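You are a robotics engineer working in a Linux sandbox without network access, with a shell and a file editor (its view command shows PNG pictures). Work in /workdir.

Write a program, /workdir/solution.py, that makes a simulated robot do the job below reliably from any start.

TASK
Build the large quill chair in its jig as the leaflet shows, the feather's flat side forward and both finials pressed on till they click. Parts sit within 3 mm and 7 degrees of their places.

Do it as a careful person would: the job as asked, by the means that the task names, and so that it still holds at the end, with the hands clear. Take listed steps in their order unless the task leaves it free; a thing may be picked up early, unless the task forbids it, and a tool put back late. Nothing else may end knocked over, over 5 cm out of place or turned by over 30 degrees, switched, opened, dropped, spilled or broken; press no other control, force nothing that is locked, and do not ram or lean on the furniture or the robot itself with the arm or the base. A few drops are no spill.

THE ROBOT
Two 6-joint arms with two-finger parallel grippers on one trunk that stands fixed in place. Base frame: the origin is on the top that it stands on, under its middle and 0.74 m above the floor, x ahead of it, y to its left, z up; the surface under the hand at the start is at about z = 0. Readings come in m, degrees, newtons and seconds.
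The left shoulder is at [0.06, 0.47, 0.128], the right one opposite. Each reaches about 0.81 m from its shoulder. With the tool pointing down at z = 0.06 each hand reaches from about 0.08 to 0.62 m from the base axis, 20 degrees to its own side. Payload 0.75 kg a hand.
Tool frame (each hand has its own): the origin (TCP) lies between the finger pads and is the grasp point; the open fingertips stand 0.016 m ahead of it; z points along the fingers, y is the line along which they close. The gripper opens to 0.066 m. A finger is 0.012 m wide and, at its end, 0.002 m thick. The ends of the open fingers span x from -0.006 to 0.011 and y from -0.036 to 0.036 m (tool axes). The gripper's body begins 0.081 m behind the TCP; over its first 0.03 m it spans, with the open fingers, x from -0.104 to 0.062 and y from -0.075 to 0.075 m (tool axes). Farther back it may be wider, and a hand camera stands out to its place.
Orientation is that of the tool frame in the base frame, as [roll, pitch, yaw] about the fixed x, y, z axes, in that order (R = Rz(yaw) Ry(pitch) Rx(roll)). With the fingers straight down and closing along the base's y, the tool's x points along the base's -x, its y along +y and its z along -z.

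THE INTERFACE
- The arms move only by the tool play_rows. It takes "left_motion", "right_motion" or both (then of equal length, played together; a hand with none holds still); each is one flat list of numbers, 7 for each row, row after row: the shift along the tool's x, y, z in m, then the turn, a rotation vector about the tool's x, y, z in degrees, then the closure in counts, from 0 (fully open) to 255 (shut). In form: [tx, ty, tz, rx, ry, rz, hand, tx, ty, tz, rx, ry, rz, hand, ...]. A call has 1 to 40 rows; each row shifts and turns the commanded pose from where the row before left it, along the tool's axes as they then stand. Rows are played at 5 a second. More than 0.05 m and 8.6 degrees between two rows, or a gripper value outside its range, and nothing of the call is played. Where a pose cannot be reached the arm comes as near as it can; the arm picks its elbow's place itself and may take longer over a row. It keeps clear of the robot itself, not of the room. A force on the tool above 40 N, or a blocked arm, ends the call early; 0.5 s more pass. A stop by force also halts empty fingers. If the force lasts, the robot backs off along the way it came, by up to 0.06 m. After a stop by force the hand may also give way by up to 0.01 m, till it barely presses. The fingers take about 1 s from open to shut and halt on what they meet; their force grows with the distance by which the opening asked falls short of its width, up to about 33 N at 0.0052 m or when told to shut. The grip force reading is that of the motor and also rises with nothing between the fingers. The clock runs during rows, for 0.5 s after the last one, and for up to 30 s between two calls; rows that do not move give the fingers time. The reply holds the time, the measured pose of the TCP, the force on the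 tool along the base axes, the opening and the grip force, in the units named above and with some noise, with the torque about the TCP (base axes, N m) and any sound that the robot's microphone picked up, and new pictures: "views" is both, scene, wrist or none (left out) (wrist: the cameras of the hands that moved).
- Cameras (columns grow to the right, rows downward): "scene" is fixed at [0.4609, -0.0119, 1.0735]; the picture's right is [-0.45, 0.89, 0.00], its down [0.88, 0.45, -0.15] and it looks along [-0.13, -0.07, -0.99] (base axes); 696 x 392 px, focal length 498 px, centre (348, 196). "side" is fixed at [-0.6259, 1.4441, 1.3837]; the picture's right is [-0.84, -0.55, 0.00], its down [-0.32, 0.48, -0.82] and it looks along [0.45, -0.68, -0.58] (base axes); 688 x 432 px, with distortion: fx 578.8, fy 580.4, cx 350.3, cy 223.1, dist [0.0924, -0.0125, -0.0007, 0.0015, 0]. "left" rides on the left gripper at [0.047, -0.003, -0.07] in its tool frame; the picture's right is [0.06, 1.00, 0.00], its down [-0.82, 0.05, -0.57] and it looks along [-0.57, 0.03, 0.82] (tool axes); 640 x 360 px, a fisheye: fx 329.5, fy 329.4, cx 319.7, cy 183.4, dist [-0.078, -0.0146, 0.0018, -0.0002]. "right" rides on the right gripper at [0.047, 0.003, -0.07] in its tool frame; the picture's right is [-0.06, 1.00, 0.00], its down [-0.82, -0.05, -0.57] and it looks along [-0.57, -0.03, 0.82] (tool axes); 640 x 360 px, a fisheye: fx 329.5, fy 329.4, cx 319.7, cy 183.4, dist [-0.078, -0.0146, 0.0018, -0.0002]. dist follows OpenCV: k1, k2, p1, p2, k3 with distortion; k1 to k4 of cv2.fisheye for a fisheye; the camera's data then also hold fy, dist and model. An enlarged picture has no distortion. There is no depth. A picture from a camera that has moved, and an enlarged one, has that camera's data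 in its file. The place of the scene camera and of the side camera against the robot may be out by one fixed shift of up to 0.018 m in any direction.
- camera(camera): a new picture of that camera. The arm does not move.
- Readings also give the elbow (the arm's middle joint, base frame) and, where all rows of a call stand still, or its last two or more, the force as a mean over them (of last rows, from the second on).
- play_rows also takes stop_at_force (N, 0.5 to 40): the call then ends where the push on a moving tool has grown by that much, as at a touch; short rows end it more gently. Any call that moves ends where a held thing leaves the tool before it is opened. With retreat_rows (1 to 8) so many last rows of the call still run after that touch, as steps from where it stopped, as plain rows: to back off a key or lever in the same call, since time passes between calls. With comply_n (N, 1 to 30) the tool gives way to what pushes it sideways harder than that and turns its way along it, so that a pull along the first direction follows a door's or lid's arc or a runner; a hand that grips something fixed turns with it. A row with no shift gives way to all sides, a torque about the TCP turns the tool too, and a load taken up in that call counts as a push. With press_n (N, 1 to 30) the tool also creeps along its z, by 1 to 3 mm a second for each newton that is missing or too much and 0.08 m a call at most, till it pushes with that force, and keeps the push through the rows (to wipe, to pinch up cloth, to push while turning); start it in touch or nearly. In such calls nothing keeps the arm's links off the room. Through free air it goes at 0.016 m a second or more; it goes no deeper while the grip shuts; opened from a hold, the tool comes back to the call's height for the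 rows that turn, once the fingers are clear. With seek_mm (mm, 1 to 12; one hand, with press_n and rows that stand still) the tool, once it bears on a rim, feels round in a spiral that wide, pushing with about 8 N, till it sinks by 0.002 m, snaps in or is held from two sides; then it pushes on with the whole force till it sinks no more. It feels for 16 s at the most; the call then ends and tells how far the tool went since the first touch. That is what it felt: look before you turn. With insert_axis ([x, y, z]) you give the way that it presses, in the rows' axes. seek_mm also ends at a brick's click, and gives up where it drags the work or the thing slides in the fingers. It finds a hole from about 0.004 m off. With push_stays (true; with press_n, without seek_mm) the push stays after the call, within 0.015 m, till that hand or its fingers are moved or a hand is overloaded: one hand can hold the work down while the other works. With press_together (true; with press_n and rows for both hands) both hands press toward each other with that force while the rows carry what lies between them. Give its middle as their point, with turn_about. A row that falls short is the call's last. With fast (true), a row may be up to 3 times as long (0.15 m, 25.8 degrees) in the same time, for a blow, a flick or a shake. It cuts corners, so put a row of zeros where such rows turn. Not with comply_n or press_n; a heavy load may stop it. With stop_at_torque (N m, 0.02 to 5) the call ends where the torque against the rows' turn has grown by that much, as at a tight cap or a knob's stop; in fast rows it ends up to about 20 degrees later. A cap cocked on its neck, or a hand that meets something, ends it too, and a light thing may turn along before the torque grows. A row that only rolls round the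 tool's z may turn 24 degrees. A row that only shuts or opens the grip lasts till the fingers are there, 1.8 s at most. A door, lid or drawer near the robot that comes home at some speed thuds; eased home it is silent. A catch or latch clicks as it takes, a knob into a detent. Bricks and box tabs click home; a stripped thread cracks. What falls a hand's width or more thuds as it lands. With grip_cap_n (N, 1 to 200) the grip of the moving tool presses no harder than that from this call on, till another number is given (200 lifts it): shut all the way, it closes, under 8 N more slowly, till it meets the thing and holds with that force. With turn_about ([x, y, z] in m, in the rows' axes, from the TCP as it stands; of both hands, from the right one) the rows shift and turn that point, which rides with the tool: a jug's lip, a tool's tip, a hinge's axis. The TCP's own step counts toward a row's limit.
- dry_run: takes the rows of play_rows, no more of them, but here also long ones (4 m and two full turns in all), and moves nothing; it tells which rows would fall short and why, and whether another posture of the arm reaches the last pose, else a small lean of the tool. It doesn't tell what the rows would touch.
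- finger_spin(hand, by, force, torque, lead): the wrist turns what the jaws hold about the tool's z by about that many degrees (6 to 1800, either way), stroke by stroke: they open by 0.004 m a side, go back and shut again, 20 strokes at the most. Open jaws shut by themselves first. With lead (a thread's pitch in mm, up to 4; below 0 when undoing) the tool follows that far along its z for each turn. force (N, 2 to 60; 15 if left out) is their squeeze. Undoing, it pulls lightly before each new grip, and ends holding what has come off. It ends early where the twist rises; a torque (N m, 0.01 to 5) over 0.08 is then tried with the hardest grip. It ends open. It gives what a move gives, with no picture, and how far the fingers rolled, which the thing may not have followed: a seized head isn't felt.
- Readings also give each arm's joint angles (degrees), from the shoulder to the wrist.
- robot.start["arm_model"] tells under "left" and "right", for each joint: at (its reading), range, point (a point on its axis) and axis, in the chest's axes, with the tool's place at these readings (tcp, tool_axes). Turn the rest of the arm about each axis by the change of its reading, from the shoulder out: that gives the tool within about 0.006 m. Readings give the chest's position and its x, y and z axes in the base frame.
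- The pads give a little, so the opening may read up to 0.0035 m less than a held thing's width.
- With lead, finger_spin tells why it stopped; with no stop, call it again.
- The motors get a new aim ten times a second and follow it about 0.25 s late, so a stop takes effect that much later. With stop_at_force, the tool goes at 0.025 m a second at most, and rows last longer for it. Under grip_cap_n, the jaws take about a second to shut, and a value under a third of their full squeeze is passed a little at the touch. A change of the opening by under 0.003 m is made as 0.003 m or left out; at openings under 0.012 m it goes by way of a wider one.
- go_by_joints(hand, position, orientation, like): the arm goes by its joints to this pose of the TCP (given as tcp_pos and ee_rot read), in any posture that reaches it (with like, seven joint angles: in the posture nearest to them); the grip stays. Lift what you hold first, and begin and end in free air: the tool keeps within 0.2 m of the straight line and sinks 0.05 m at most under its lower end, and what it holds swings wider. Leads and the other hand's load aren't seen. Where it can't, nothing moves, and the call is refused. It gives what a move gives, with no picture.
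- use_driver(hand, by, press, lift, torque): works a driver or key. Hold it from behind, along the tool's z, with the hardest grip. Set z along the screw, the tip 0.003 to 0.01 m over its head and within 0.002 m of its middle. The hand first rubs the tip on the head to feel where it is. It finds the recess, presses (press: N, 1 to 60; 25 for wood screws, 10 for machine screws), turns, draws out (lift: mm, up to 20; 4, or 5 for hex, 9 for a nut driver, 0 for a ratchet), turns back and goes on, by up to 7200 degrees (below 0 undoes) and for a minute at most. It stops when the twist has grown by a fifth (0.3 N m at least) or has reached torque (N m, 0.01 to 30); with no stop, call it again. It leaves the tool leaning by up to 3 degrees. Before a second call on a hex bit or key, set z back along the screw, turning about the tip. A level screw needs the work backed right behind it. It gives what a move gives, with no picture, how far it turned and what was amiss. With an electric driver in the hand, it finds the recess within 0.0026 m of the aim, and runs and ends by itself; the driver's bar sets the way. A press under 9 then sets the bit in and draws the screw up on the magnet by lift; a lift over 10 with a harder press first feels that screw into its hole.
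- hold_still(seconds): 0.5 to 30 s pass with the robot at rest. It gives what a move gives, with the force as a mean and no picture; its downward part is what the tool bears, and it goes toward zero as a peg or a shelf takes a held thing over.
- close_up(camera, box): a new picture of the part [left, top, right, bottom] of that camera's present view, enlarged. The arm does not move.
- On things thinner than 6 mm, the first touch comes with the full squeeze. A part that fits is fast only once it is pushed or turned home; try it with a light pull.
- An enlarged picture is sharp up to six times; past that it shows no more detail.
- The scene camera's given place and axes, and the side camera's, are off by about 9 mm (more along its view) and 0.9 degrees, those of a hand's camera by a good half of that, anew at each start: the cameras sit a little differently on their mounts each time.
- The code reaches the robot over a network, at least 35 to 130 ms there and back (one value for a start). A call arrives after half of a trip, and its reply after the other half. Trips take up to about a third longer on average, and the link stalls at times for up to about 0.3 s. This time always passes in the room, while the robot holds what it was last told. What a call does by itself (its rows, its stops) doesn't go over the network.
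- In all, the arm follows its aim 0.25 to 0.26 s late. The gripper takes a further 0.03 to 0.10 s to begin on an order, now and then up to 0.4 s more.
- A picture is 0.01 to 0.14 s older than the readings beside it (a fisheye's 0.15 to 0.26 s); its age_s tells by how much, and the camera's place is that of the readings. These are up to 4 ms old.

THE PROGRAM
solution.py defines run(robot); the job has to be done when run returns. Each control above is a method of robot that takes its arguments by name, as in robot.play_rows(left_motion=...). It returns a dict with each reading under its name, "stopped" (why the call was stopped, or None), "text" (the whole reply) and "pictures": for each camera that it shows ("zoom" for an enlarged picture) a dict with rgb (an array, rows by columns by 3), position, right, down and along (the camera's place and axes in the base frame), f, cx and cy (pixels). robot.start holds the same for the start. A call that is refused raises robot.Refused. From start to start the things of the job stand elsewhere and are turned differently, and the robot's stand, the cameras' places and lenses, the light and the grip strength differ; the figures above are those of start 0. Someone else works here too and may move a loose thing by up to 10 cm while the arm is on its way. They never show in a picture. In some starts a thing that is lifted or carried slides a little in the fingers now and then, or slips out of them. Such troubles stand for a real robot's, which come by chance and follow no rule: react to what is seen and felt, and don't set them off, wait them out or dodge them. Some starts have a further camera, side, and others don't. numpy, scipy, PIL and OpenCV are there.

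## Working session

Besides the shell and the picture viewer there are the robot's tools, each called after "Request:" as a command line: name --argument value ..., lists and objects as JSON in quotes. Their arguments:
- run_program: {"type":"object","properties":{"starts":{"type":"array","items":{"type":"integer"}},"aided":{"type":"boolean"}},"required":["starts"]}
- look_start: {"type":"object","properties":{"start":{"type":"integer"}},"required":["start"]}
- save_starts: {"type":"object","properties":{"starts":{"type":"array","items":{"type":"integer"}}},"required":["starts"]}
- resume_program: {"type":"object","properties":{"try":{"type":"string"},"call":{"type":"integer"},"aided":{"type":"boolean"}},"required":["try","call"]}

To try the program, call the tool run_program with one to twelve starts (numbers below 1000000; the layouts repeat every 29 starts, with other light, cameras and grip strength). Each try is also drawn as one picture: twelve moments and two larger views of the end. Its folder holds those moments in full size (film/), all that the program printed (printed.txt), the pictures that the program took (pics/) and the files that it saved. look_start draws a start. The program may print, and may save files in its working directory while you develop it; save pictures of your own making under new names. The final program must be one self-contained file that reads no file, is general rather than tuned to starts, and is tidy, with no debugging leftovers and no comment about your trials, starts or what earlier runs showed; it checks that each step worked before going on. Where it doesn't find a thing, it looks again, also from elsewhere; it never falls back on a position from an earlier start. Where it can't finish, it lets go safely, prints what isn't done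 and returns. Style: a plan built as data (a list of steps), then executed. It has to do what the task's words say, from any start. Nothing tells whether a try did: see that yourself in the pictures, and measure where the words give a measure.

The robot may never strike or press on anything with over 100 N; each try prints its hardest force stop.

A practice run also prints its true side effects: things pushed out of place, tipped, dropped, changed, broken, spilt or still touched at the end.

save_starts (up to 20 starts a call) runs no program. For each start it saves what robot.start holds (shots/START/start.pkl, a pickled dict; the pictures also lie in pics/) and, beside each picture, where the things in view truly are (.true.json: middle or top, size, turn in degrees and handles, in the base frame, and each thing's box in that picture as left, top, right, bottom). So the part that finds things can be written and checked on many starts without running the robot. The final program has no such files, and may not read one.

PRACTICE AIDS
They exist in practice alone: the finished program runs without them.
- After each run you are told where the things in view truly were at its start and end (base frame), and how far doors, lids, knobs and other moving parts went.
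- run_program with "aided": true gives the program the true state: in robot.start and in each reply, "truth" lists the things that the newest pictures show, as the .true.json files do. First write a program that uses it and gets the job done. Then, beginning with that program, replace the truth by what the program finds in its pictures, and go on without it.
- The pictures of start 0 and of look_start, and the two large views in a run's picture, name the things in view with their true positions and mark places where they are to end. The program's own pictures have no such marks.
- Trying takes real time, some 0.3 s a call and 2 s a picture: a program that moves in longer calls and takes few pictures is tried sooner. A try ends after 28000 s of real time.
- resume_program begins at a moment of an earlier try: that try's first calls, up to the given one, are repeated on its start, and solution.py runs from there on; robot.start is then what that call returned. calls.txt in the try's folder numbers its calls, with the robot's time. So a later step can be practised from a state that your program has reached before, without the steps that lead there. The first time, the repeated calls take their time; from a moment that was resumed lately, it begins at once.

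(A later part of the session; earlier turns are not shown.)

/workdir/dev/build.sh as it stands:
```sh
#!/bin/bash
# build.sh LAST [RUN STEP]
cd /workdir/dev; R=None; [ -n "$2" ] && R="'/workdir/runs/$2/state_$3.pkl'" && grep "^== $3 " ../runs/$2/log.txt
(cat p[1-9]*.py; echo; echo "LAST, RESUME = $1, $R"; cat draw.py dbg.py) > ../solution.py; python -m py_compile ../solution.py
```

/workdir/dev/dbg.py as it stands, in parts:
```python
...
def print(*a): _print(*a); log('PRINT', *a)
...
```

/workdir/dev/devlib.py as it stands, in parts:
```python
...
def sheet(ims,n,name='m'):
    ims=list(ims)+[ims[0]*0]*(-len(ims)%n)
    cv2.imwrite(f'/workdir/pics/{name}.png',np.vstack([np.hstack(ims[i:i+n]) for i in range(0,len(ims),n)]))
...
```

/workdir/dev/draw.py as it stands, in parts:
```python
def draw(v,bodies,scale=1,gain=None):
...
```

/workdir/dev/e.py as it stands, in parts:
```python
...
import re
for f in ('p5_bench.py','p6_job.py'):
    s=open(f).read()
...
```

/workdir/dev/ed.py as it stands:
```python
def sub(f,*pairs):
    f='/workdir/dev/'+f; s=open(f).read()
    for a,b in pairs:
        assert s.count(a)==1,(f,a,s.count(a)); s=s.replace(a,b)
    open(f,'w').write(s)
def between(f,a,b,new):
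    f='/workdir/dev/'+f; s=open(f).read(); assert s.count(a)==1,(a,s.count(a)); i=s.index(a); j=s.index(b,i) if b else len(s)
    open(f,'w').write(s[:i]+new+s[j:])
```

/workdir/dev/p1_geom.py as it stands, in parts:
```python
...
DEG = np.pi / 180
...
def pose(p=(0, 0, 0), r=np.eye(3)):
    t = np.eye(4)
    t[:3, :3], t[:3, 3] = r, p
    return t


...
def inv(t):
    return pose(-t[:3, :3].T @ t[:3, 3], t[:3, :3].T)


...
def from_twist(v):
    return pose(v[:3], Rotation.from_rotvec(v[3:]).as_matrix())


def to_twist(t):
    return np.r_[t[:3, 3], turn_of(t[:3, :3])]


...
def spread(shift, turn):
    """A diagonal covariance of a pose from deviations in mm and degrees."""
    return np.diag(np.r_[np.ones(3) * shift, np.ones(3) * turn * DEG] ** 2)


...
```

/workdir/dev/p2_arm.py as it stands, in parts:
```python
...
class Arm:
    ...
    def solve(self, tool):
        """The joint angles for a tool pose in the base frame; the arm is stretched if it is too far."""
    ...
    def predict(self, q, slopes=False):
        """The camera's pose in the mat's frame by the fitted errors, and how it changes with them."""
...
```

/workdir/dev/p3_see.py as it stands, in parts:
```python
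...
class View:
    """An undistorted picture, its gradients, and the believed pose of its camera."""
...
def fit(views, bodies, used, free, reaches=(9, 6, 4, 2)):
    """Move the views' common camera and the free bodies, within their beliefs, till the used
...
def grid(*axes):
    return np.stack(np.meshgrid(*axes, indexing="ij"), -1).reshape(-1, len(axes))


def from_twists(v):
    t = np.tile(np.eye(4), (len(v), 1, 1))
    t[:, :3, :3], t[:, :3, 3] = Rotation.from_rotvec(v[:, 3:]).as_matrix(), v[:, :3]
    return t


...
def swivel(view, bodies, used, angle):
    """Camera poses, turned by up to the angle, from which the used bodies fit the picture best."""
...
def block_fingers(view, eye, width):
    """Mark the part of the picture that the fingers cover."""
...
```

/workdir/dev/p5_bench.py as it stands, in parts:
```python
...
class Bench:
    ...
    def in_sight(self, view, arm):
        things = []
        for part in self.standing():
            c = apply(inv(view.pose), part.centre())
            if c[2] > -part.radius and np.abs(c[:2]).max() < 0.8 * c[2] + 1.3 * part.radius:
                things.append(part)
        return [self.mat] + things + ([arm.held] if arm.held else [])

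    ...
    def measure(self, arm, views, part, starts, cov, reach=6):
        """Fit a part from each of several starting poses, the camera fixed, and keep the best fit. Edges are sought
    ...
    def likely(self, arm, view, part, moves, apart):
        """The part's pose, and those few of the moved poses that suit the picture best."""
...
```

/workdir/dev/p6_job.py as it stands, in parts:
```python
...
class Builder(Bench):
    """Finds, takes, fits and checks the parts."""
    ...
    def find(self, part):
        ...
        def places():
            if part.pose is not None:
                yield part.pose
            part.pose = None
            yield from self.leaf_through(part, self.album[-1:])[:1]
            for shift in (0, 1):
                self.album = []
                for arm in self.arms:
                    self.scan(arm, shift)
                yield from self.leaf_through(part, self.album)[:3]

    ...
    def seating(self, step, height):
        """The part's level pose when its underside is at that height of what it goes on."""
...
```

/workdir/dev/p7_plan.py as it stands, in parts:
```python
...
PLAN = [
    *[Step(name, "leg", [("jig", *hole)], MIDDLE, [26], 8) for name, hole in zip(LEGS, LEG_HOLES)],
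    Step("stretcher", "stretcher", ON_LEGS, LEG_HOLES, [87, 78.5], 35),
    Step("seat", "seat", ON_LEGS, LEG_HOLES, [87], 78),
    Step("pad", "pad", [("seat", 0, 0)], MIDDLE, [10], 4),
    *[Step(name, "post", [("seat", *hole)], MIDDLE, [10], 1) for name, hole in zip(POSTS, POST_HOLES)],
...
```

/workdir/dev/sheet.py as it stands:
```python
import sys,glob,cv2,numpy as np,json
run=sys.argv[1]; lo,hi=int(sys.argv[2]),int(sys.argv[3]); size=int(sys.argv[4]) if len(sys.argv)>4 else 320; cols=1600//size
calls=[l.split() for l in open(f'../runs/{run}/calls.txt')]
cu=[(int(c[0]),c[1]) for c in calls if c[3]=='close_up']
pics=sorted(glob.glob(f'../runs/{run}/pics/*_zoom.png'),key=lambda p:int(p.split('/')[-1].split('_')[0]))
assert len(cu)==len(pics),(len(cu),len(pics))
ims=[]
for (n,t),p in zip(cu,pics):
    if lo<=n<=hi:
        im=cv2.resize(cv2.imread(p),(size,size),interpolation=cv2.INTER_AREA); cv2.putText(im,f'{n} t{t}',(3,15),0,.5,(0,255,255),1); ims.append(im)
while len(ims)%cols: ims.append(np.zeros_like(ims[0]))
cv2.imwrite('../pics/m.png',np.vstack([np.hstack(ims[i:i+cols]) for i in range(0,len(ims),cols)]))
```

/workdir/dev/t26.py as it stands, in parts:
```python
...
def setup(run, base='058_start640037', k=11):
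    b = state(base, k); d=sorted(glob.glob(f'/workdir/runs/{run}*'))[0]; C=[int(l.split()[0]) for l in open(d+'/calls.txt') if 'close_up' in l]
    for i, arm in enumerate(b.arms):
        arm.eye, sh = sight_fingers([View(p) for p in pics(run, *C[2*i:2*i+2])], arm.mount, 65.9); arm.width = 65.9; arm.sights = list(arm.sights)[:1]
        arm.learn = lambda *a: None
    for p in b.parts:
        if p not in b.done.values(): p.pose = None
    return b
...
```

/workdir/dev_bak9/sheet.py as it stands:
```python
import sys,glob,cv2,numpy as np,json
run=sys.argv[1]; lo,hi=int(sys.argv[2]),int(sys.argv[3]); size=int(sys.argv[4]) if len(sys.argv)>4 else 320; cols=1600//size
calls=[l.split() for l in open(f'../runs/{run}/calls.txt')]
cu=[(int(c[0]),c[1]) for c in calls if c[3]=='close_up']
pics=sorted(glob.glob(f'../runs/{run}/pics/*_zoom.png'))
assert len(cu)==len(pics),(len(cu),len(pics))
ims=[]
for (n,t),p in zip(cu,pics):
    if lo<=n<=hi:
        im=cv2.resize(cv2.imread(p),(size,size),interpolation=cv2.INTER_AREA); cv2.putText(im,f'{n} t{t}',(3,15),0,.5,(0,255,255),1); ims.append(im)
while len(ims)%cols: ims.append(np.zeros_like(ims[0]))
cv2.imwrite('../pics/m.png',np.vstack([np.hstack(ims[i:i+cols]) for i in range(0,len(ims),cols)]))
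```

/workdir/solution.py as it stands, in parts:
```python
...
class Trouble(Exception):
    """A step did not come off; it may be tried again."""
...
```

View /workdir/pics/m.png

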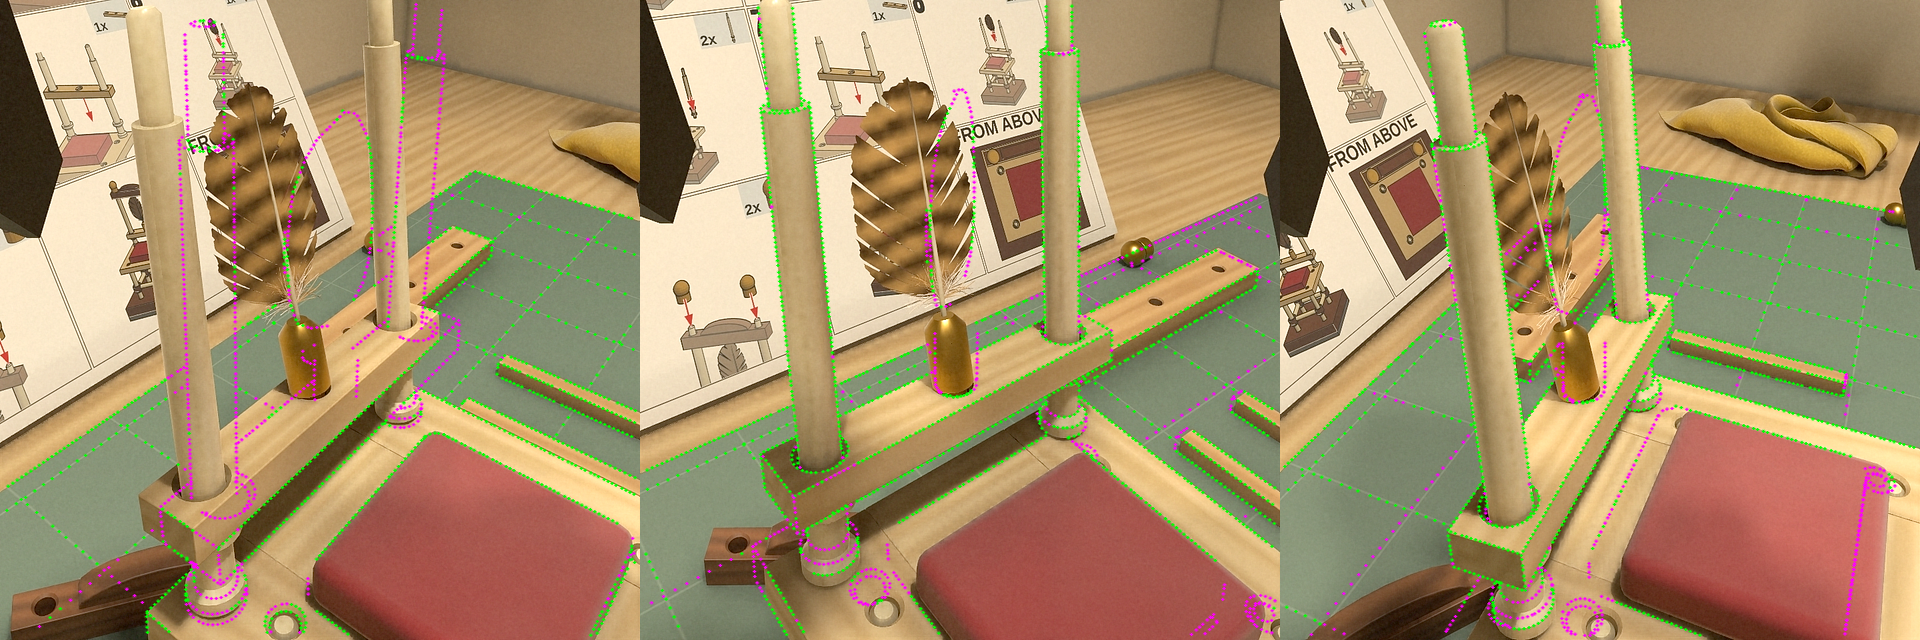

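```bash
cd /workdir/dev; cat > t27.py <<'E'
from t26 import *
def rigid(b, arm, views, skip):
    view = views[0]; q = arm.solve(view.given @ inv(arm.mount)); p0 = arm.predict(q); view.pose = p0
    bodies = b.in_sight(view, arm); used = [x for x in bodies if x is not skip]; best = (0,)
    for sh in grid((-12, 0, 12), (-12, 0, 12), (-10, 0, 10)):
        view.pose = p0 @ pose(sh)
        for place in swivel(view, bodies, used, 0.1)[:2]:
            view.pose, view.cov = place, spread(25, 4); fit([view], bodies, used, [], (14, 11, 8, 5, 3))
            s = sum(x.matched for x in used) / (sum(x.seen for x in used) + 50); best = max(best, (s, view.pose), key=lambda r: r[0])
    view.pose, view.cov = best[1], spread(2, 1); fit(views, bodies, used, [], (6, 4, 3, 2))
    for x in used[1:]: x.cov = spread(1, 1)
    view.cov = spread(1, .5); old = [x.pose for x in used[1:]]; fit(views, bodies, used, used[1:], (6, 4, 3, 2))
    print(f'rigid {best[0]:.2f}', to_twist(inv(p0) @ view.pose) * [1,1,1,57.3,57.3,57.3], {x.name: (round(x.share(), 2), (to_twist(inv(o) @ x.pose) * [1,1,1,57.3,57.3,57.3]).round(1).tolist()) for x, o in zip(used[1:], old) if x.name in ('post', 'rail', 'seat')})
if __name__ == '__main__':
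    run = '065_start954650'; ims = []
    for hand, calls in ((0, (399, 400)), (0, (402, 403)), (0, (405, 406))):
        b = setup(run); step = PLAN[10]; part = b.done['feather']; arm = b.arms[hand]
        views = [View(p) for p in pics(run, *calls)]
        for v in views: block_fingers(v, arm.eye, 65.9)
        rigid(b, arm, views, part)
        moves = from_twists(grid([0], [0], np.arange(-6, step.gates[0] - step.home + 3, 0.7), [0], [0], np.arange(-24, 25, 4) * DEG))
        part.pose = home = b.seating(step, step.home)
        starts = b.likely(arm, views[0], part, home @ moves @ inv(home), 1.5)
        share = b.measure(arm, views, part, starts, spread((0.3, 0.3, 2), (1.5, 1.5, 8)))
        print(calls, f'{share:.2f}/{part.seen} sd {part.cov[5,5]**.5/DEG:.1f}', to_twist(inv(home) @ part.pose) * [1,1,1,57.3,57.3,57.3])
        ims.append(draw(views[1], b.in_sight(views[1], arm)))
    sheet([cv2.resize(i, (640, 640)) for i in ims], 3)
E
time python t27.py; python sheet.py 065_start954650 340 386 300; cp ../pics/m.png ../pics/m2.png; python t27.py >/dev/null
```

```text
rigid 0.59 [ 6.48  0.68  0.02  0.94 -2.03  2.85] {'post': (0.29, [0.7, 0.0, 0.3, -0.1, 0.3, -0.0]), 'seat': (0.91, [0.3, -0.2, -0.1, 0.0, -0.3, -0.1]), 'rail': (0.45, [-2.5, -1.1, 0.4, -0.1, 2.1, -0.6])}
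(399, 400) 0.43/159 sd 0.6 [-0.05 -0.01 -0.8  -0.43  0.39  0.46]
rigid 0.60 [ 6.49  1.85  1.27  0.7  -1.55  3.06] {'post': (0.23, [0.6, -0.2, 0.6, 0.3, -0.3, -0.0]), 'seat': (0.87, [0.1, -0.2, 0.2, -0.0, -0.1, -0.4]), 'rail': (0.35, [0.8, -0.5, 1.1, 0.5, 0.3, 0.0])}
(402, 403) 0.38/196 sd 0.5 [ 0.09  0.12  9.92  0.22 -0.19 23.82]
rigid 0.60 [ 5.75  0.2  -0.67  0.93 -2.38  2.6 ] {'post': (0.17, [0.6, -0.1, 0.2, 0.0, 0.1, 0.0]), 'seat': (0.89, [0.1, -0.3, -0.1, -0.1, -0.1, -0.3]), 'rail': (0.35, [-0.3, -0.6, 0.8, -0.0, 0.3, -0.6])}
(405, 406) 0.44/154 sd 0.5 [-0.01 -0.   -0.22 -0.12  0.43  0.51]
real	1m12.565s
user	1m13.174s
sys	0m0.292s
```

View /workdir/pics/m.png

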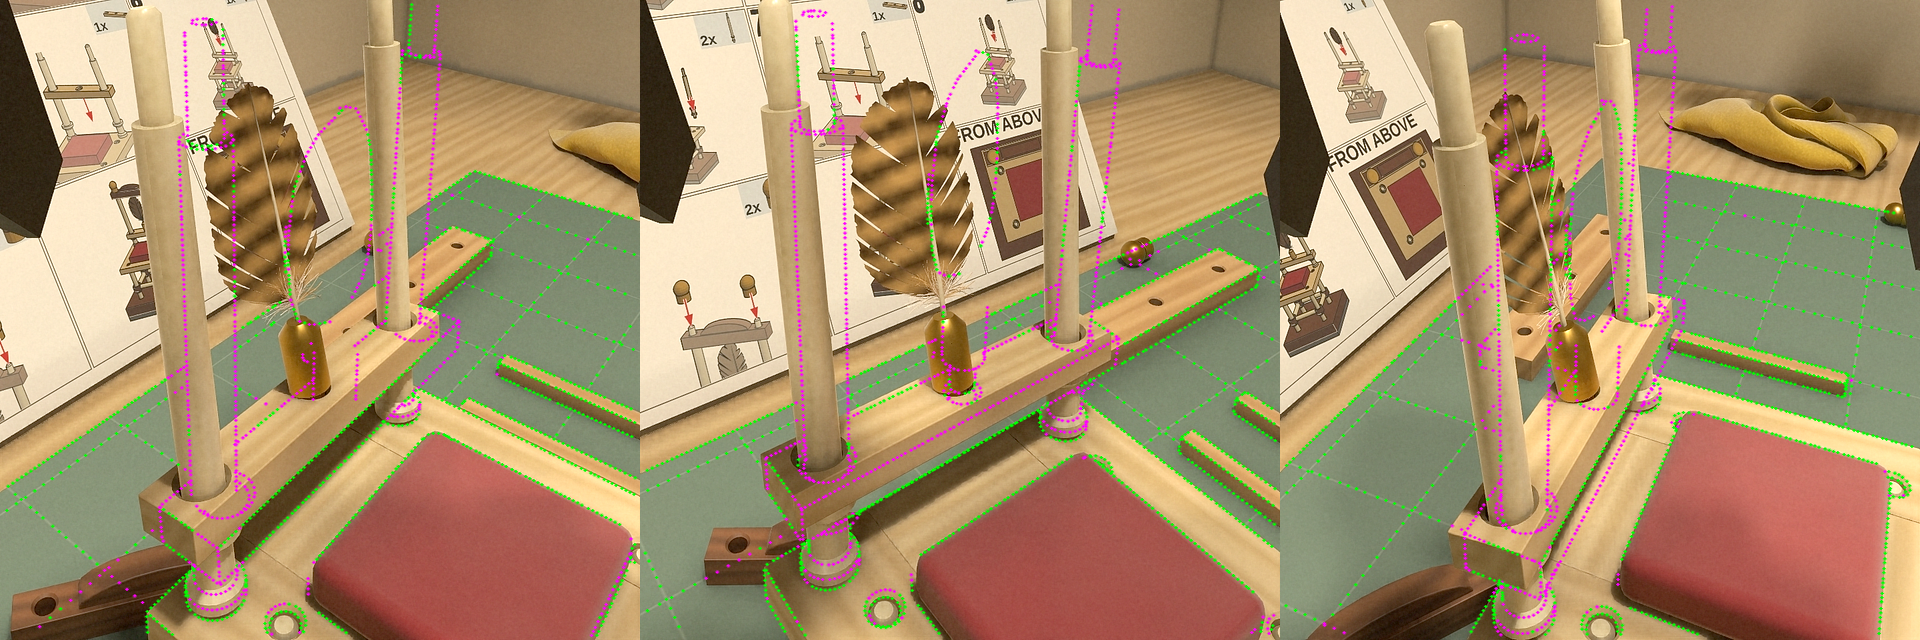

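View /workdir/pics/m2.png

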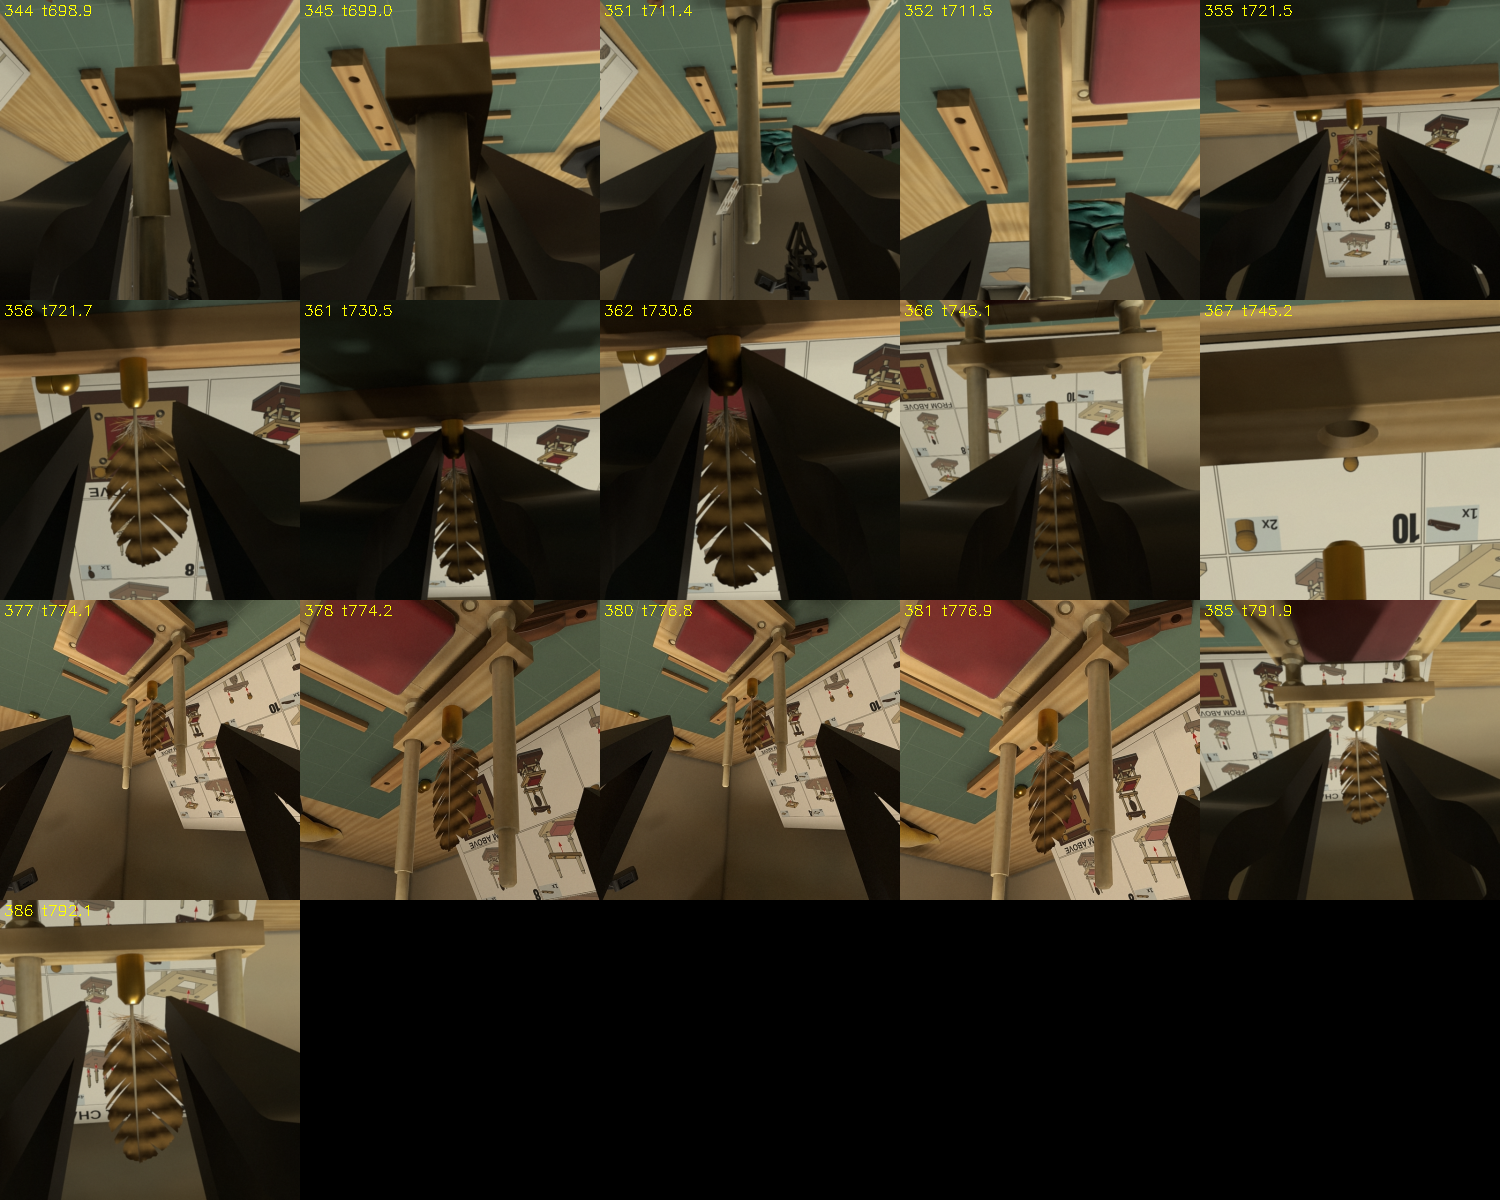

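```bash
cd /workdir/dev; cat > t28.py <<'E'
from t26 import *
run = '065_start954650'
L = [l.split() for l in open(f'../runs/{run}/calls.txt')]; cu = {int(c[0]) for c in L if c[3] == 'close_up'}; T = {int(c[0]): c[1] for c in L}
tri = [n for n in sorted(cu) if n + 1 in cu and n + 2 in cu and n > 400]; print([(n, T[n]) for n in tri])
b = setup(run); ims = []
for n in tri[0:8:2]:
    arm = b.arms[0]; views = [View(p) for p in pics(run, n, n + 2)]
    for v in views: block_fingers(v, arm.eye, 65.9)
    view = views[0]; q = arm.solve(view.given @ inv(arm.mount)); p0 = arm.predict(q) @ from_twist(np.array([6, 1, 0, .9 * DEG, -2 * DEG, 2.8 * DEG])); view.pose = p0
    bodies = b.in_sight(view, arm); used = [x for x in bodies if x.name not in ('post', 'rail', 'feather')]; best = (0,)
    for place in [p0] + swivel(view, bodies, used, 0.06):
        view.pose, view.cov = place, spread(25, 4); fit([view], bodies, used, [], (14, 11, 8, 5, 3))
        best = max(best, (sum(x.matched for x in used) / (sum(x.seen for x in used) + 50), view.pose), key=lambda r: r[0])
    for v in views: v.pose = best[1]
    im = cv2.resize(draw(views[1], bodies), (480, 480)); cv2.putText(im, f'{n} t={T[n]} {best[0]:.2f}', (3, 18), 0, .6, (0, 255, 255), 2); ims.append(im)
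sheet(ims, 4)
E
python t28.py
```

```text
[(408, '832.2'), (414, '843.7'), (499, '1033.2'), (504, '1043.0'), (605, '1268.6'), (610, '1278.6'), (690, '1451.0'), (695, '1460.9'), (769, '1628.3'), (774, '1638.4'), (854, '1816.1'), (859, '1826.2'), (936, '2000.3'), (941, '2010.4')]
```

View /workdir/pics/m.png

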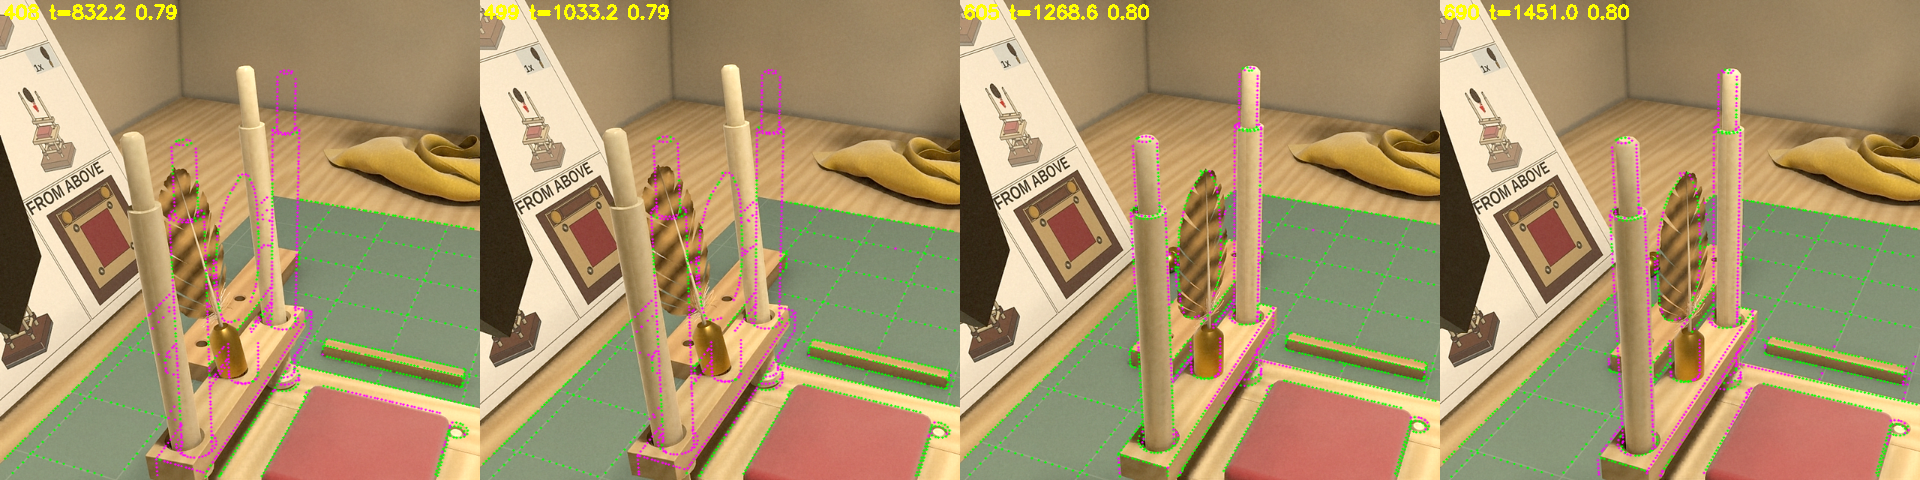

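```bash
cd /workdir/dev; python - <<'E'
from ed import sub
sub('p6_job.py', ("""            part.pose = None
        raise Trouble(f"the {part.name} is not to be found")
""", """            part.pose = None
        # A part that has been handled and is nowhere on the bench may be on the chair after all.
        part.mounted = part.origin is not None
        raise Trouble(f"the {part.name} is not to be found")
"""))
E
cat p[1-7]*.py > ../final_v4.py; diff ../final_v3.py ../final_v4.py; grep -h "^== 11 " ../runs/058*/log.txt; ./build.sh 10 058_start640037 11; cat >> ../solution.py <<'E'

_build, INJ = Builder.build, []
def build(b, plan):
    if not INJ:
        INJ.append(1); p = b.done.pop('feather'); p.mounted, p.pose = False, None; b.album = []
    return _build(b, plan)
Builder.build = build
E
python -m py_compile ../solution.py
```

```text
1506a1507,1508
>         # A part that has been handled and is nowhere on the bench may be on the chair after all.
>         part.mounted = part.origin is not None
== 11 crest call 394 t 800 cpu 182
== 11 crest call 375 t 779 cpu 183
== 11 crest call 360 t 752 cpu 187
== 11 crest call 394 t 805 cpu 157
== 11 crest call 394 t 800 cpu 182
```

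Request:
resume_program --try "058_start640037" --call 394

```text
start 640037: the program ran to its end; ended at 970 s after 80 calls; force stops 0; side effects: none; picture: runs/066_start640037/film.png
truly, at the start (base frame, m): swan quill leg middle [0.455, 0.32, 0.054], turned -90.0 degrees; swan quill leg middle [0.455, 0.272, 0.054], turned -90.0 degrees; swan quill leg middle [0.455, 0.224, 0.054], turned -90.0 degrees; swan quill leg middle [0.455, 0.176, 0.054], turned -90.0 degrees; quill stretcher frame middle [0.35, 0.185, 0.023], turned -90.0 degrees; maple seat frame middle [0.264, 0.347, 0.02], turned 165.0 degrees; long quill post middle [0.465, -0.136, 0.08], turned -90.0 degrees; long quill post middle [0.465, -0.248, 0.08], turned -90.0 degrees; maple back rail middle [0.38, -0.15, 0.023], turned -90.0 degrees; feather splat middle [0.465, -0.189, 0.055], turned -90.0 degrees; arched crest rail middle [0.486, -0.014, 0.02], turned -56.0 degrees; drop-in seat pad middle [0.453, -0.322, 0.019], turned -96.0 degrees; brass finial middle [0.3, -0.351, 0.017], turned 89.0 degrees; brass finial middle [0.549, -0.248, 0.007], turned 0.0 degrees; weighted chair jig middle [0.325, 0.02, 0.023], turned -90.0 degrees; chair job board middle [0.36, 0.02, 0.014], turned -90.0 degrees
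truly, at the end (base frame, m): swan quill leg middle [0.352, -0.012, 0.061], turned -140.0 degrees; swan quill leg middle [0.298, -0.012, 0.061], turned -122.0 degrees; swan quill leg middle [0.352, 0.052, 0.061], turned -119.0 degrees; swan quill leg middle [0.297, 0.052, 0.061], turned -106.0 degrees; quill stretcher frame middle [0.325, 0.02, 0.057], turned -90.0 degrees; maple seat frame middle [0.33, 0.02, 0.101], turned -90.0 degrees; long quill post middle [0.367, 0.057, 0.163], turned -12.0 degrees; long quill post middle [0.367, -0.015, 0.163], turned -74.0 degrees; maple back rail middle [0.367, 0.021, 0.129], turned -90.0 degrees; feather splat middle [0.367, 0.024, 0.166], turned -93.0 degrees; arched crest rail middle [0.486, -0.014, 0.02], turned -56.0 degrees; drop-in seat pad middle [0.325, 0.02, 0.109], turned 0.0 degrees; brass finial middle [0.3, -0.351, 0.017], turned 89.0 degrees; brass finial middle [0.549, -0.248, 0.007], turned 0.0 degrees; weighted chair jig middle [0.325, 0.02, 0.023], turned -90.0 degrees; chair job board middle [0.36, 0.02, 0.014], turned -90.0 degrees
feather: the feather is not to be found
```

```bash
cd /workdir; cp final_v4.py solution.py; grep -E "^==|PRINT|sits|meas shows|end call|Traceback|Error" runs/066*/log.txt | cut -c1-170
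```

```text
== 10 feather call 394 t 0 cpu 1
PRINT feather: the feather is not to be found
== 99 review [] call 470 t 959 cpu 29
== 10 feather call 470 t 960 cpu 30
   meas shows feather 0.72/177 d [ 0.1  0.1  0.1 -0.1  0.  -2.4] at [  7.2   0.6 125.1] ax [0.  0.1] yaw -2.2 v78 
  sits True [ 0.1  0.1  0.1 -0.1  0.  -2.4] sd 0.4
== 11 crest call 474 t 970 cpu 31
end call 474 t 969.50 cpu 31.30
```

Request:
run_program --starts '[910927,926824,934774,946701]'

```text
start 910927: the program ran to its end; ended at 1289 s after 609 calls; force stops 0; side effects: none; picture: runs/067_start910927/film.png
truly, at the start (base frame, m): swan quill leg middle [0.455, 0.32, 0.054], turned -90.0 degrees; swan quill leg middle [0.455, 0.272, 0.054], turned -90.0 degrees; swan quill leg middle [0.455, 0.224, 0.054], turned -90.0 degrees; swan quill leg middle [0.455, 0.176, 0.054], turned -90.0 degrees; quill stretcher frame middle [0.35, 0.185, 0.023], turned -90.0 degrees; maple seat frame middle [0.349, 0.288, 0.022], turned 91.0 degrees; long quill post middle [0.465, -0.136, 0.08], turned -90.0 degrees; long quill post middle [0.465, -0.248, 0.08], turned -90.0 degrees; maple back rail middle [0.38, -0.15, 0.023], turned -90.0 degrees; feather splat middle [0.465, -0.189, 0.055], turned -90.0 degrees; arched crest rail middle [0.454, -0.05, 0.02], turned 48.0 degrees; drop-in seat pad middle [0.367, -0.281, 0.019], turned 1.0 degrees; brass finial middle [0.421, -0.343, 0.017], turned -84.0 degrees; brass finial middle [0.385, -0.373, 0.017], turned 32.0 degrees; weighted chair jig middle [0.325, 0.02, 0.023], turned -90.0 degrees; chair job board middle [0.36, 0.02, 0.014], turned -90.0 degrees
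truly, at the end (base frame, m): swan quill leg middle [0.352, -0.011, 0.061], turned -137.0 degrees; swan quill leg middle [0.298, -0.011, 0.061], turned -122.0 degrees; swan quill leg middle [0.352, 0.053, 0.061], turned -116.0 degrees; swan quill leg middle [0.298, 0.053, 0.061], turned -119.0 degrees; quill stretcher frame middle [0.325, 0.021, 0.057], turned -90.0 degrees; maple seat frame middle [0.33, 0.021, 0.101], turned -90.0 degrees; long quill post middle [0.366, 0.057, 0.163], turned -8.0 degrees; long quill post middle [0.367, -0.015, 0.163], turned -73.0 degrees; maple back rail middle [0.367, 0.021, 0.129], turned -90.0 degrees; feather splat middle [0.367, 0.024, 0.166], turned -91.0 degrees; arched crest rail middle [0.366, 0.021, 0.22], turned 90.0 degrees; drop-in seat pad middle [0.324, 0.021, 0.109], turned 90.0 degrees; brass finial middle [0.367, 0.057, 0.232], turned -118.0 degrees; brass finial middle [0.367, -0.015, 0.232], turned -115.0 degrees; teal t-shirt middle [0.303, 0.545, 0.034], its own corners (two of the hem, then the upper outer ends) [[0.372, 0.545, 0.002], [0.316, 0.545, 0.001], [0.275, 0.639, 0.001], [0.362, 0.463, 0.005]], the middle of its top edge [0.212, 0.55, 0.002], 21% lying open; yellow duster middle [0.384, -0.495, 0.016], its own corners [[0.398, -0.522, 0.001], [0.309, -0.489, 0.001], [0.392, -0.546, 0.021], [0.52, -0.53, 0.001]], 28% lying open
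The chair is built.

start 926824: the program ran to its end; ended at 1364 s after 634 calls; force stops 0; side effects: none; picture: runs/067_start926824/film.png
truly, at the start (base frame, m): swan quill leg middle [0.455, 0.32, 0.054], turned -90.0 degrees; swan quill leg middle [0.455, 0.272, 0.054], turned -90.0 degrees; swan quill leg middle [0.455, 0.224, 0.054], turned -90.0 degrees; swan quill leg middle [0.455, 0.176, 0.054], turned -90.0 degrees; quill stretcher frame middle [0.35, 0.185, 0.023], turned -90.0 degrees; maple seat frame middle [0.367, 0.365, 0.022], turned -177.0 degrees; long quill post middle [0.465, -0.136, 0.08], turned -90.0 degrees; long quill post middle [0.465, -0.248, 0.08], turned -90.0 degrees; maple back rail middle [0.38, -0.15, 0.023], turned -90.0 degrees; feather splat middle [0.465, -0.189, 0.055], turned -90.0 degrees; arched crest rail middle [0.507, -0.049, 0.02], turned 93.0 degrees; drop-in seat pad middle [0.341, -0.374, 0.019], turned -151.0 degrees; brass finial middle [0.35, -0.237, 0.017], turned 149.0 degrees; brass finial middle [0.508, -0.244, 0.017], turned 173.0 degrees; weighted chair jig middle [0.325, 0.02, 0.023], turned -90.0 degrees; chair job board middle [0.36, 0.02, 0.014], turned -90.0 degrees
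truly, at the end (base frame, m): swan quill leg middle [0.352, -0.011, 0.061], turned -141.0 degrees; swan quill leg middle [0.298, -0.011, 0.061], turned -122.0 degrees; swan quill leg middle [0.352, 0.053, 0.061], turned -119.0 degrees; swan quill leg middle [0.298, 0.053, 0.061], turned -107.0 degrees; quill stretcher frame middle [0.325, 0.021, 0.057], turned -90.0 degrees; maple seat frame middle [0.33, 0.021, 0.101], turned -90.0 degrees; long quill post middle [0.367, 0.057, 0.163], turned -89.0 degrees; long quill post middle [0.367, -0.015, 0.163], turned -84.0 degrees; maple back rail middle [0.367, 0.021, 0.129], turned -90.0 degrees; feather splat middle [0.367, 0.024, 0.166], turned -95.0 degrees; arched crest rail middle [0.367, 0.021, 0.22], turned 90.0 degrees; drop-in seat pad middle [0.324, 0.021, 0.109], turned -90.0 degrees; brass finial middle [0.367, -0.015, 0.232], turned -132.0 degrees; brass finial middle [0.367, 0.057, 0.232], turned -117.0 degrees; teal t-shirt middle [0.304, 0.545, 0.034], its own corners (two of the hem, then the upper outer ends) [[0.373, 0.545, 0.002], [0.316, 0.545, 0.001], [0.275, 0.639, 0.001], [0.363, 0.463, 0.005]], the middle of its top edge [0.213, 0.55, 0.002], 21% lying open; yellow duster middle [0.384, -0.495, 0.016], its own corners [[0.398, -0.523, 0.001], [0.309, -0.489, 0.001], [0.391, -0.546, 0.021], [0.52, -0.53, 0.001]], 28% lying open
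The chair is built.

start 934774: the program ran to its end; ended at 1251 s after 585 calls; force stops 0; side effects: none; picture: runs/067_start934774/film.png
truly, at the start (base frame, m): swan quill leg middle [0.455, 0.32, 0.054], turned -90.0 degrees; swan quill leg middle [0.455, 0.272, 0.054], turned -90.0 degrees; swan quill leg middle [0.455, 0.224, 0.054], turned -90.0 degrees; swan quill leg middle [0.455, 0.176, 0.054], turned -90.0 degrees; quill stretcher frame middle [0.35, 0.185, 0.023], turned -90.0 degrees; maple seat frame middle [0.357, 0.369, 0.021], turned 126.0 degrees; long quill post middle [0.465, -0.136, 0.08], turned -90.0 degrees; long quill post middle [0.465, -0.248, 0.08], turned -90.0 degrees; maple back rail middle [0.38, -0.15, 0.023], turned -90.0 degrees; feather splat middle [0.465, -0.189, 0.055], turned -90.0 degrees; arched crest rail middle [0.33, -0.15, 0.028], turned -90.0 degrees; drop-in seat pad middle [0.275, -0.259, 0.019], turned -46.0 degrees; brass finial middle [0.304, -0.376, 0.017], turned -66.0 degrees; brass finial middle [0.387, -0.391, 0.007], turned -152.0 degrees; weighted chair jig middle [0.325, 0.02, 0.023], turned -90.0 degrees; chair job board middle [0.36, 0.02, 0.014], turned -90.0 degrees
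truly, at the end (base frame, m): swan quill leg middle [0.351, -0.012, 0.061], turned -137.0 degrees; swan quill leg middle [0.297, -0.012, 0.061], turned -114.0 degrees; swan quill leg middle [0.351, 0.052, 0.061], turned -116.0 degrees; swan quill leg middle [0.297, 0.052, 0.061], turned -116.0 degrees; quill stretcher frame middle [0.324, 0.02, 0.057], turned -90.0 degrees; maple seat frame middle [0.329, 0.021, 0.101], turned -90.0 degrees; long quill post middle [0.366, 0.057, 0.163], turned -23.0 degrees; long quill post middle [0.366, -0.015, 0.163], turned -70.0 degrees; maple back rail middle [0.366, 0.021, 0.129], turned -89.0 degrees; feather splat middle [0.367, 0.024, 0.166], turned -91.0 degrees; arched crest rail middle [0.366, 0.021, 0.22], turned -89.0 degrees; drop-in seat pad middle [0.324, 0.021, 0.109], turned 0.0 degrees; brass finial middle [0.366, -0.015, 0.232], turned -131.0 degrees; brass finial middle [0.366, 0.057, 0.232], turned -94.0 degrees; teal t-shirt middle [0.304, 0.545, 0.034], its own corners (two of the hem, then the upper outer ends) [[0.373, 0.545, 0.002], [0.316, 0.545, 0.001], [0.275, 0.639, 0.001], [0.363, 0.463, 0.005]], the middle of its top edge [0.213, 0.55, 0.002], 21% lying open; yellow duster middle [0.384, -0.495, 0.016], its own corners [[0.398, -0.523, 0.001], [0.309, -0.489, 0.001], [0.391, -0.546, 0.021], [0.52, -0.53, 0.001]], 28% lying open
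The chair is built.

start 946701: the program ran to its end; ended at 1335 s after 623 calls; force stops 0; side effects: none; picture: runs/067_start946701/film.png
truly, at the start (base frame, m): swan quill leg middle [0.455, 0.32, 0.054], turned -90.0 degrees; swan quill leg middle [0.455, 0.272, 0.054], turned -90.0 degrees; swan quill leg middle [0.455, 0.224, 0.054], turned -90.0 degrees; swan quill leg middle [0.455, 0.176, 0.054], turned -90.0 degrees; quill stretcher frame middle [0.35, 0.185, 0.023], turned -90.0 degrees; maple seat frame middle [0.271, 0.311, 0.02], turned -89.0 degrees; long quill post middle [0.465, -0.136, 0.08], turned -90.0 degrees; long quill post middle [0.465, -0.248, 0.08], turned -90.0 degrees; maple back rail middle [0.38, -0.15, 0.023], turned -90.0 degrees; feather splat middle [0.465, -0.189, 0.055], turned -90.0 degrees; arched crest rail middle [0.33, -0.15, 0.028], turned -90.0 degrees; drop-in seat pad middle [0.47, -0.332, 0.019], turned -80.0 degrees; brass finial middle [0.389, -0.372, 0.017], turned -66.0 degrees; brass finial middle [0.282, -0.207, 0.017], turned -179.0 degrees; weighted chair jig middle [0.325, 0.02, 0.023], turned -90.0 degrees; chair job board middle [0.36, 0.02, 0.014], turned -90.0 degrees
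truly, at the end (base frame, m): swan quill leg middle [0.352, -0.012, 0.061], turned -141.0 degrees; swan quill leg middle [0.298, -0.011, 0.061], turned -118.0 degrees; swan quill leg middle [0.352, 0.053, 0.061], turned -116.0 degrees; swan quill leg middle [0.298, 0.053, 0.061], turned -102.0 degrees; quill stretcher frame middle [0.325, 0.02, 0.057], turned -90.0 degrees; maple seat frame middle [0.33, 0.02, 0.101], turned -90.0 degrees; long quill post middle [0.367, 0.057, 0.163], turned -20.0 degrees; long quill post middle [0.367, -0.015, 0.163], turned -67.0 degrees; maple back rail middle [0.367, 0.021, 0.129], turned -90.0 degrees; feather splat middle [0.368, 0.024, 0.166], turned -92.0 degrees; arched crest rail middle [0.367, 0.021, 0.22], turned -90.0 degrees; drop-in seat pad middle [0.324, 0.021, 0.109], turned 0.0 degrees; brass finial middle [0.367, -0.015, 0.232], turned -115.0 degrees; brass finial middle [0.367, 0.057, 0.232], turned -117.0 degrees; teal t-shirt middle [0.304, 0.545, 0.034], its own corners (two of the hem, then the upper outer ends) [[0.373, 0.545, 0.002], [0.316, 0.545, 0.001], [0.275, 0.639, 0.001], [0.363, 0.463, 0.005]], the middle of its top edge [0.213, 0.55, 0.002], 21% lying open; yellow duster middle [0.384, -0.495, 0.016], its own corners [[0.398, -0.523, 0.001], [0.309, -0.489, 0.001], [0.391, -0.546, 0.021], [0.52, -0.53, 0.001]], 28% lying open
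The chair is built.
```

```bash
cd /workdir; cmp solution.py final_v4.py && cmp solution.py runs/067_start946701/solution.py && echo same; grep -nE "open\(|pickle|truth|imwrite|\.json|TODO|debug|sleep" solution.py; grep -n "^import\|^from\|print(" solution.py; head -22 solution.py; grep -c "" solution.py; cat runs/065_start918876/printed.txt
```

```text
same
6:import collections
7:import functools
8:import itertools
10:import cv2
11:import numpy as np
12:from scipy.spatial.distance import cdist
13:from scipy.spatial.transform import Rotation
1131:                print(f"Not parked: {trouble}.")
1886:                    print(f"{step.name}: {trouble}")
2010:                print(f"{step.name}: {trouble}")
2185:        print(f"Stopped: {trouble}.")
2187:    print("Not done: " + ", ".join(undone) + "." if undone else "The chair is built.")
"""Builds the quill chair in its jig.

The hand cameras fit models of the mat and of the kit to the edges in their pictures. That tells where the hands
truly are, where each part lies and how it sits in the fingers. PLAN, at the end, lists the leaflet's steps.
"""
import collections
import functools
import itertools

import cv2
import numpy as np
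from scipy.spatial.distance import cdist
from scipy.spatial.transform import Rotation

DEG = np.pi / 180
X, Y, Z = np.eye(3)
RANDOM = np.random.default_rng(0)


# ---------------------------------------------------------------- poses (millimetres, radians)

def rot(axis, angle):
2188
second finial: the finial does not go in
The chair is built.
```

View /workdir/runs/067_start946701/film.png

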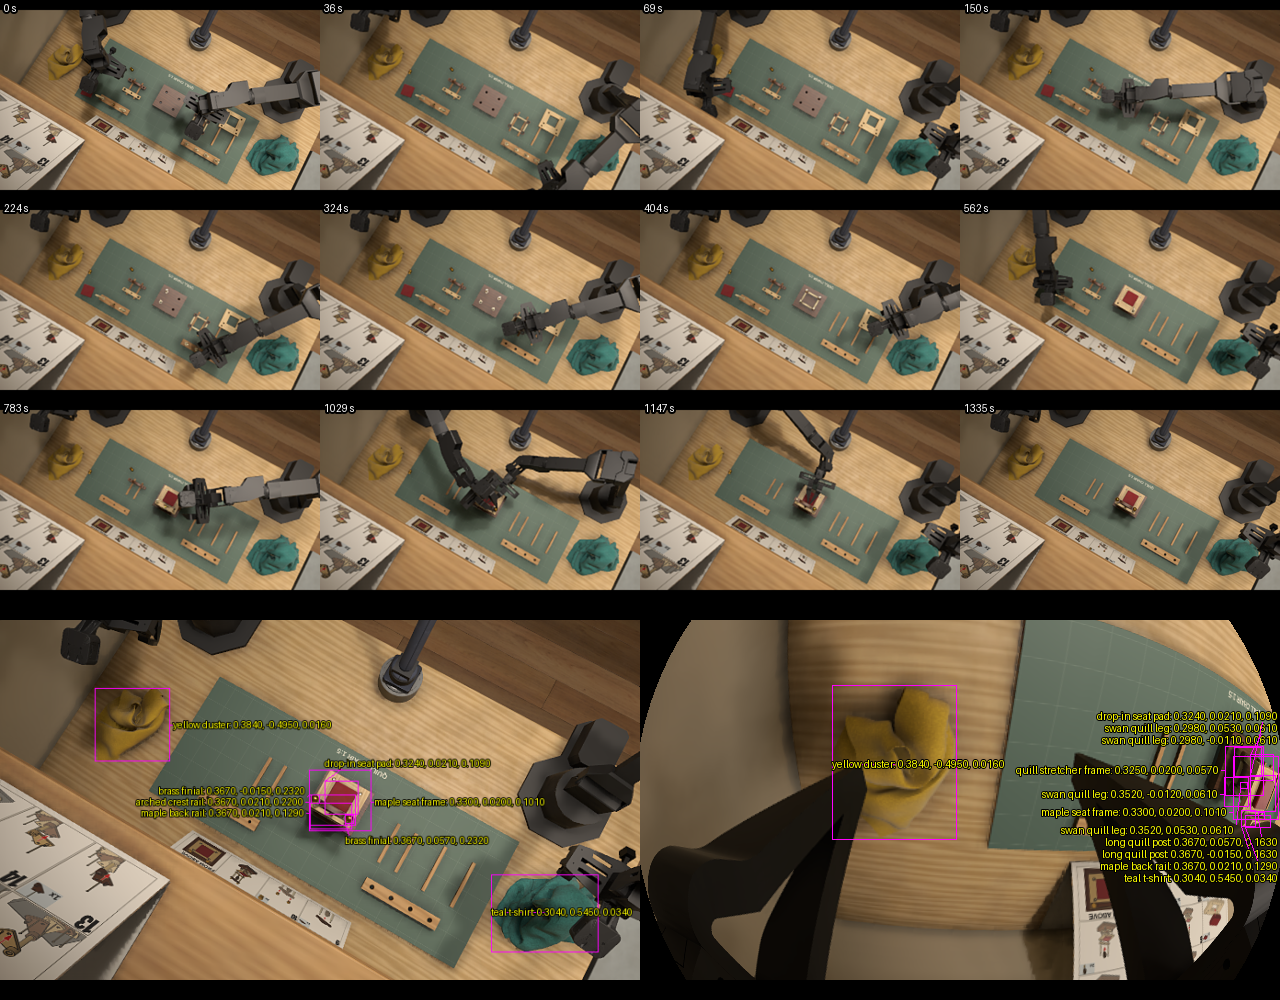

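```bash
cd /workdir && cmp solution.py final_v4.py && echo identical && python3 -c "import ast;ast.parse(open('solution.py').read());print('parses')"
```

```text
identical
parses
```

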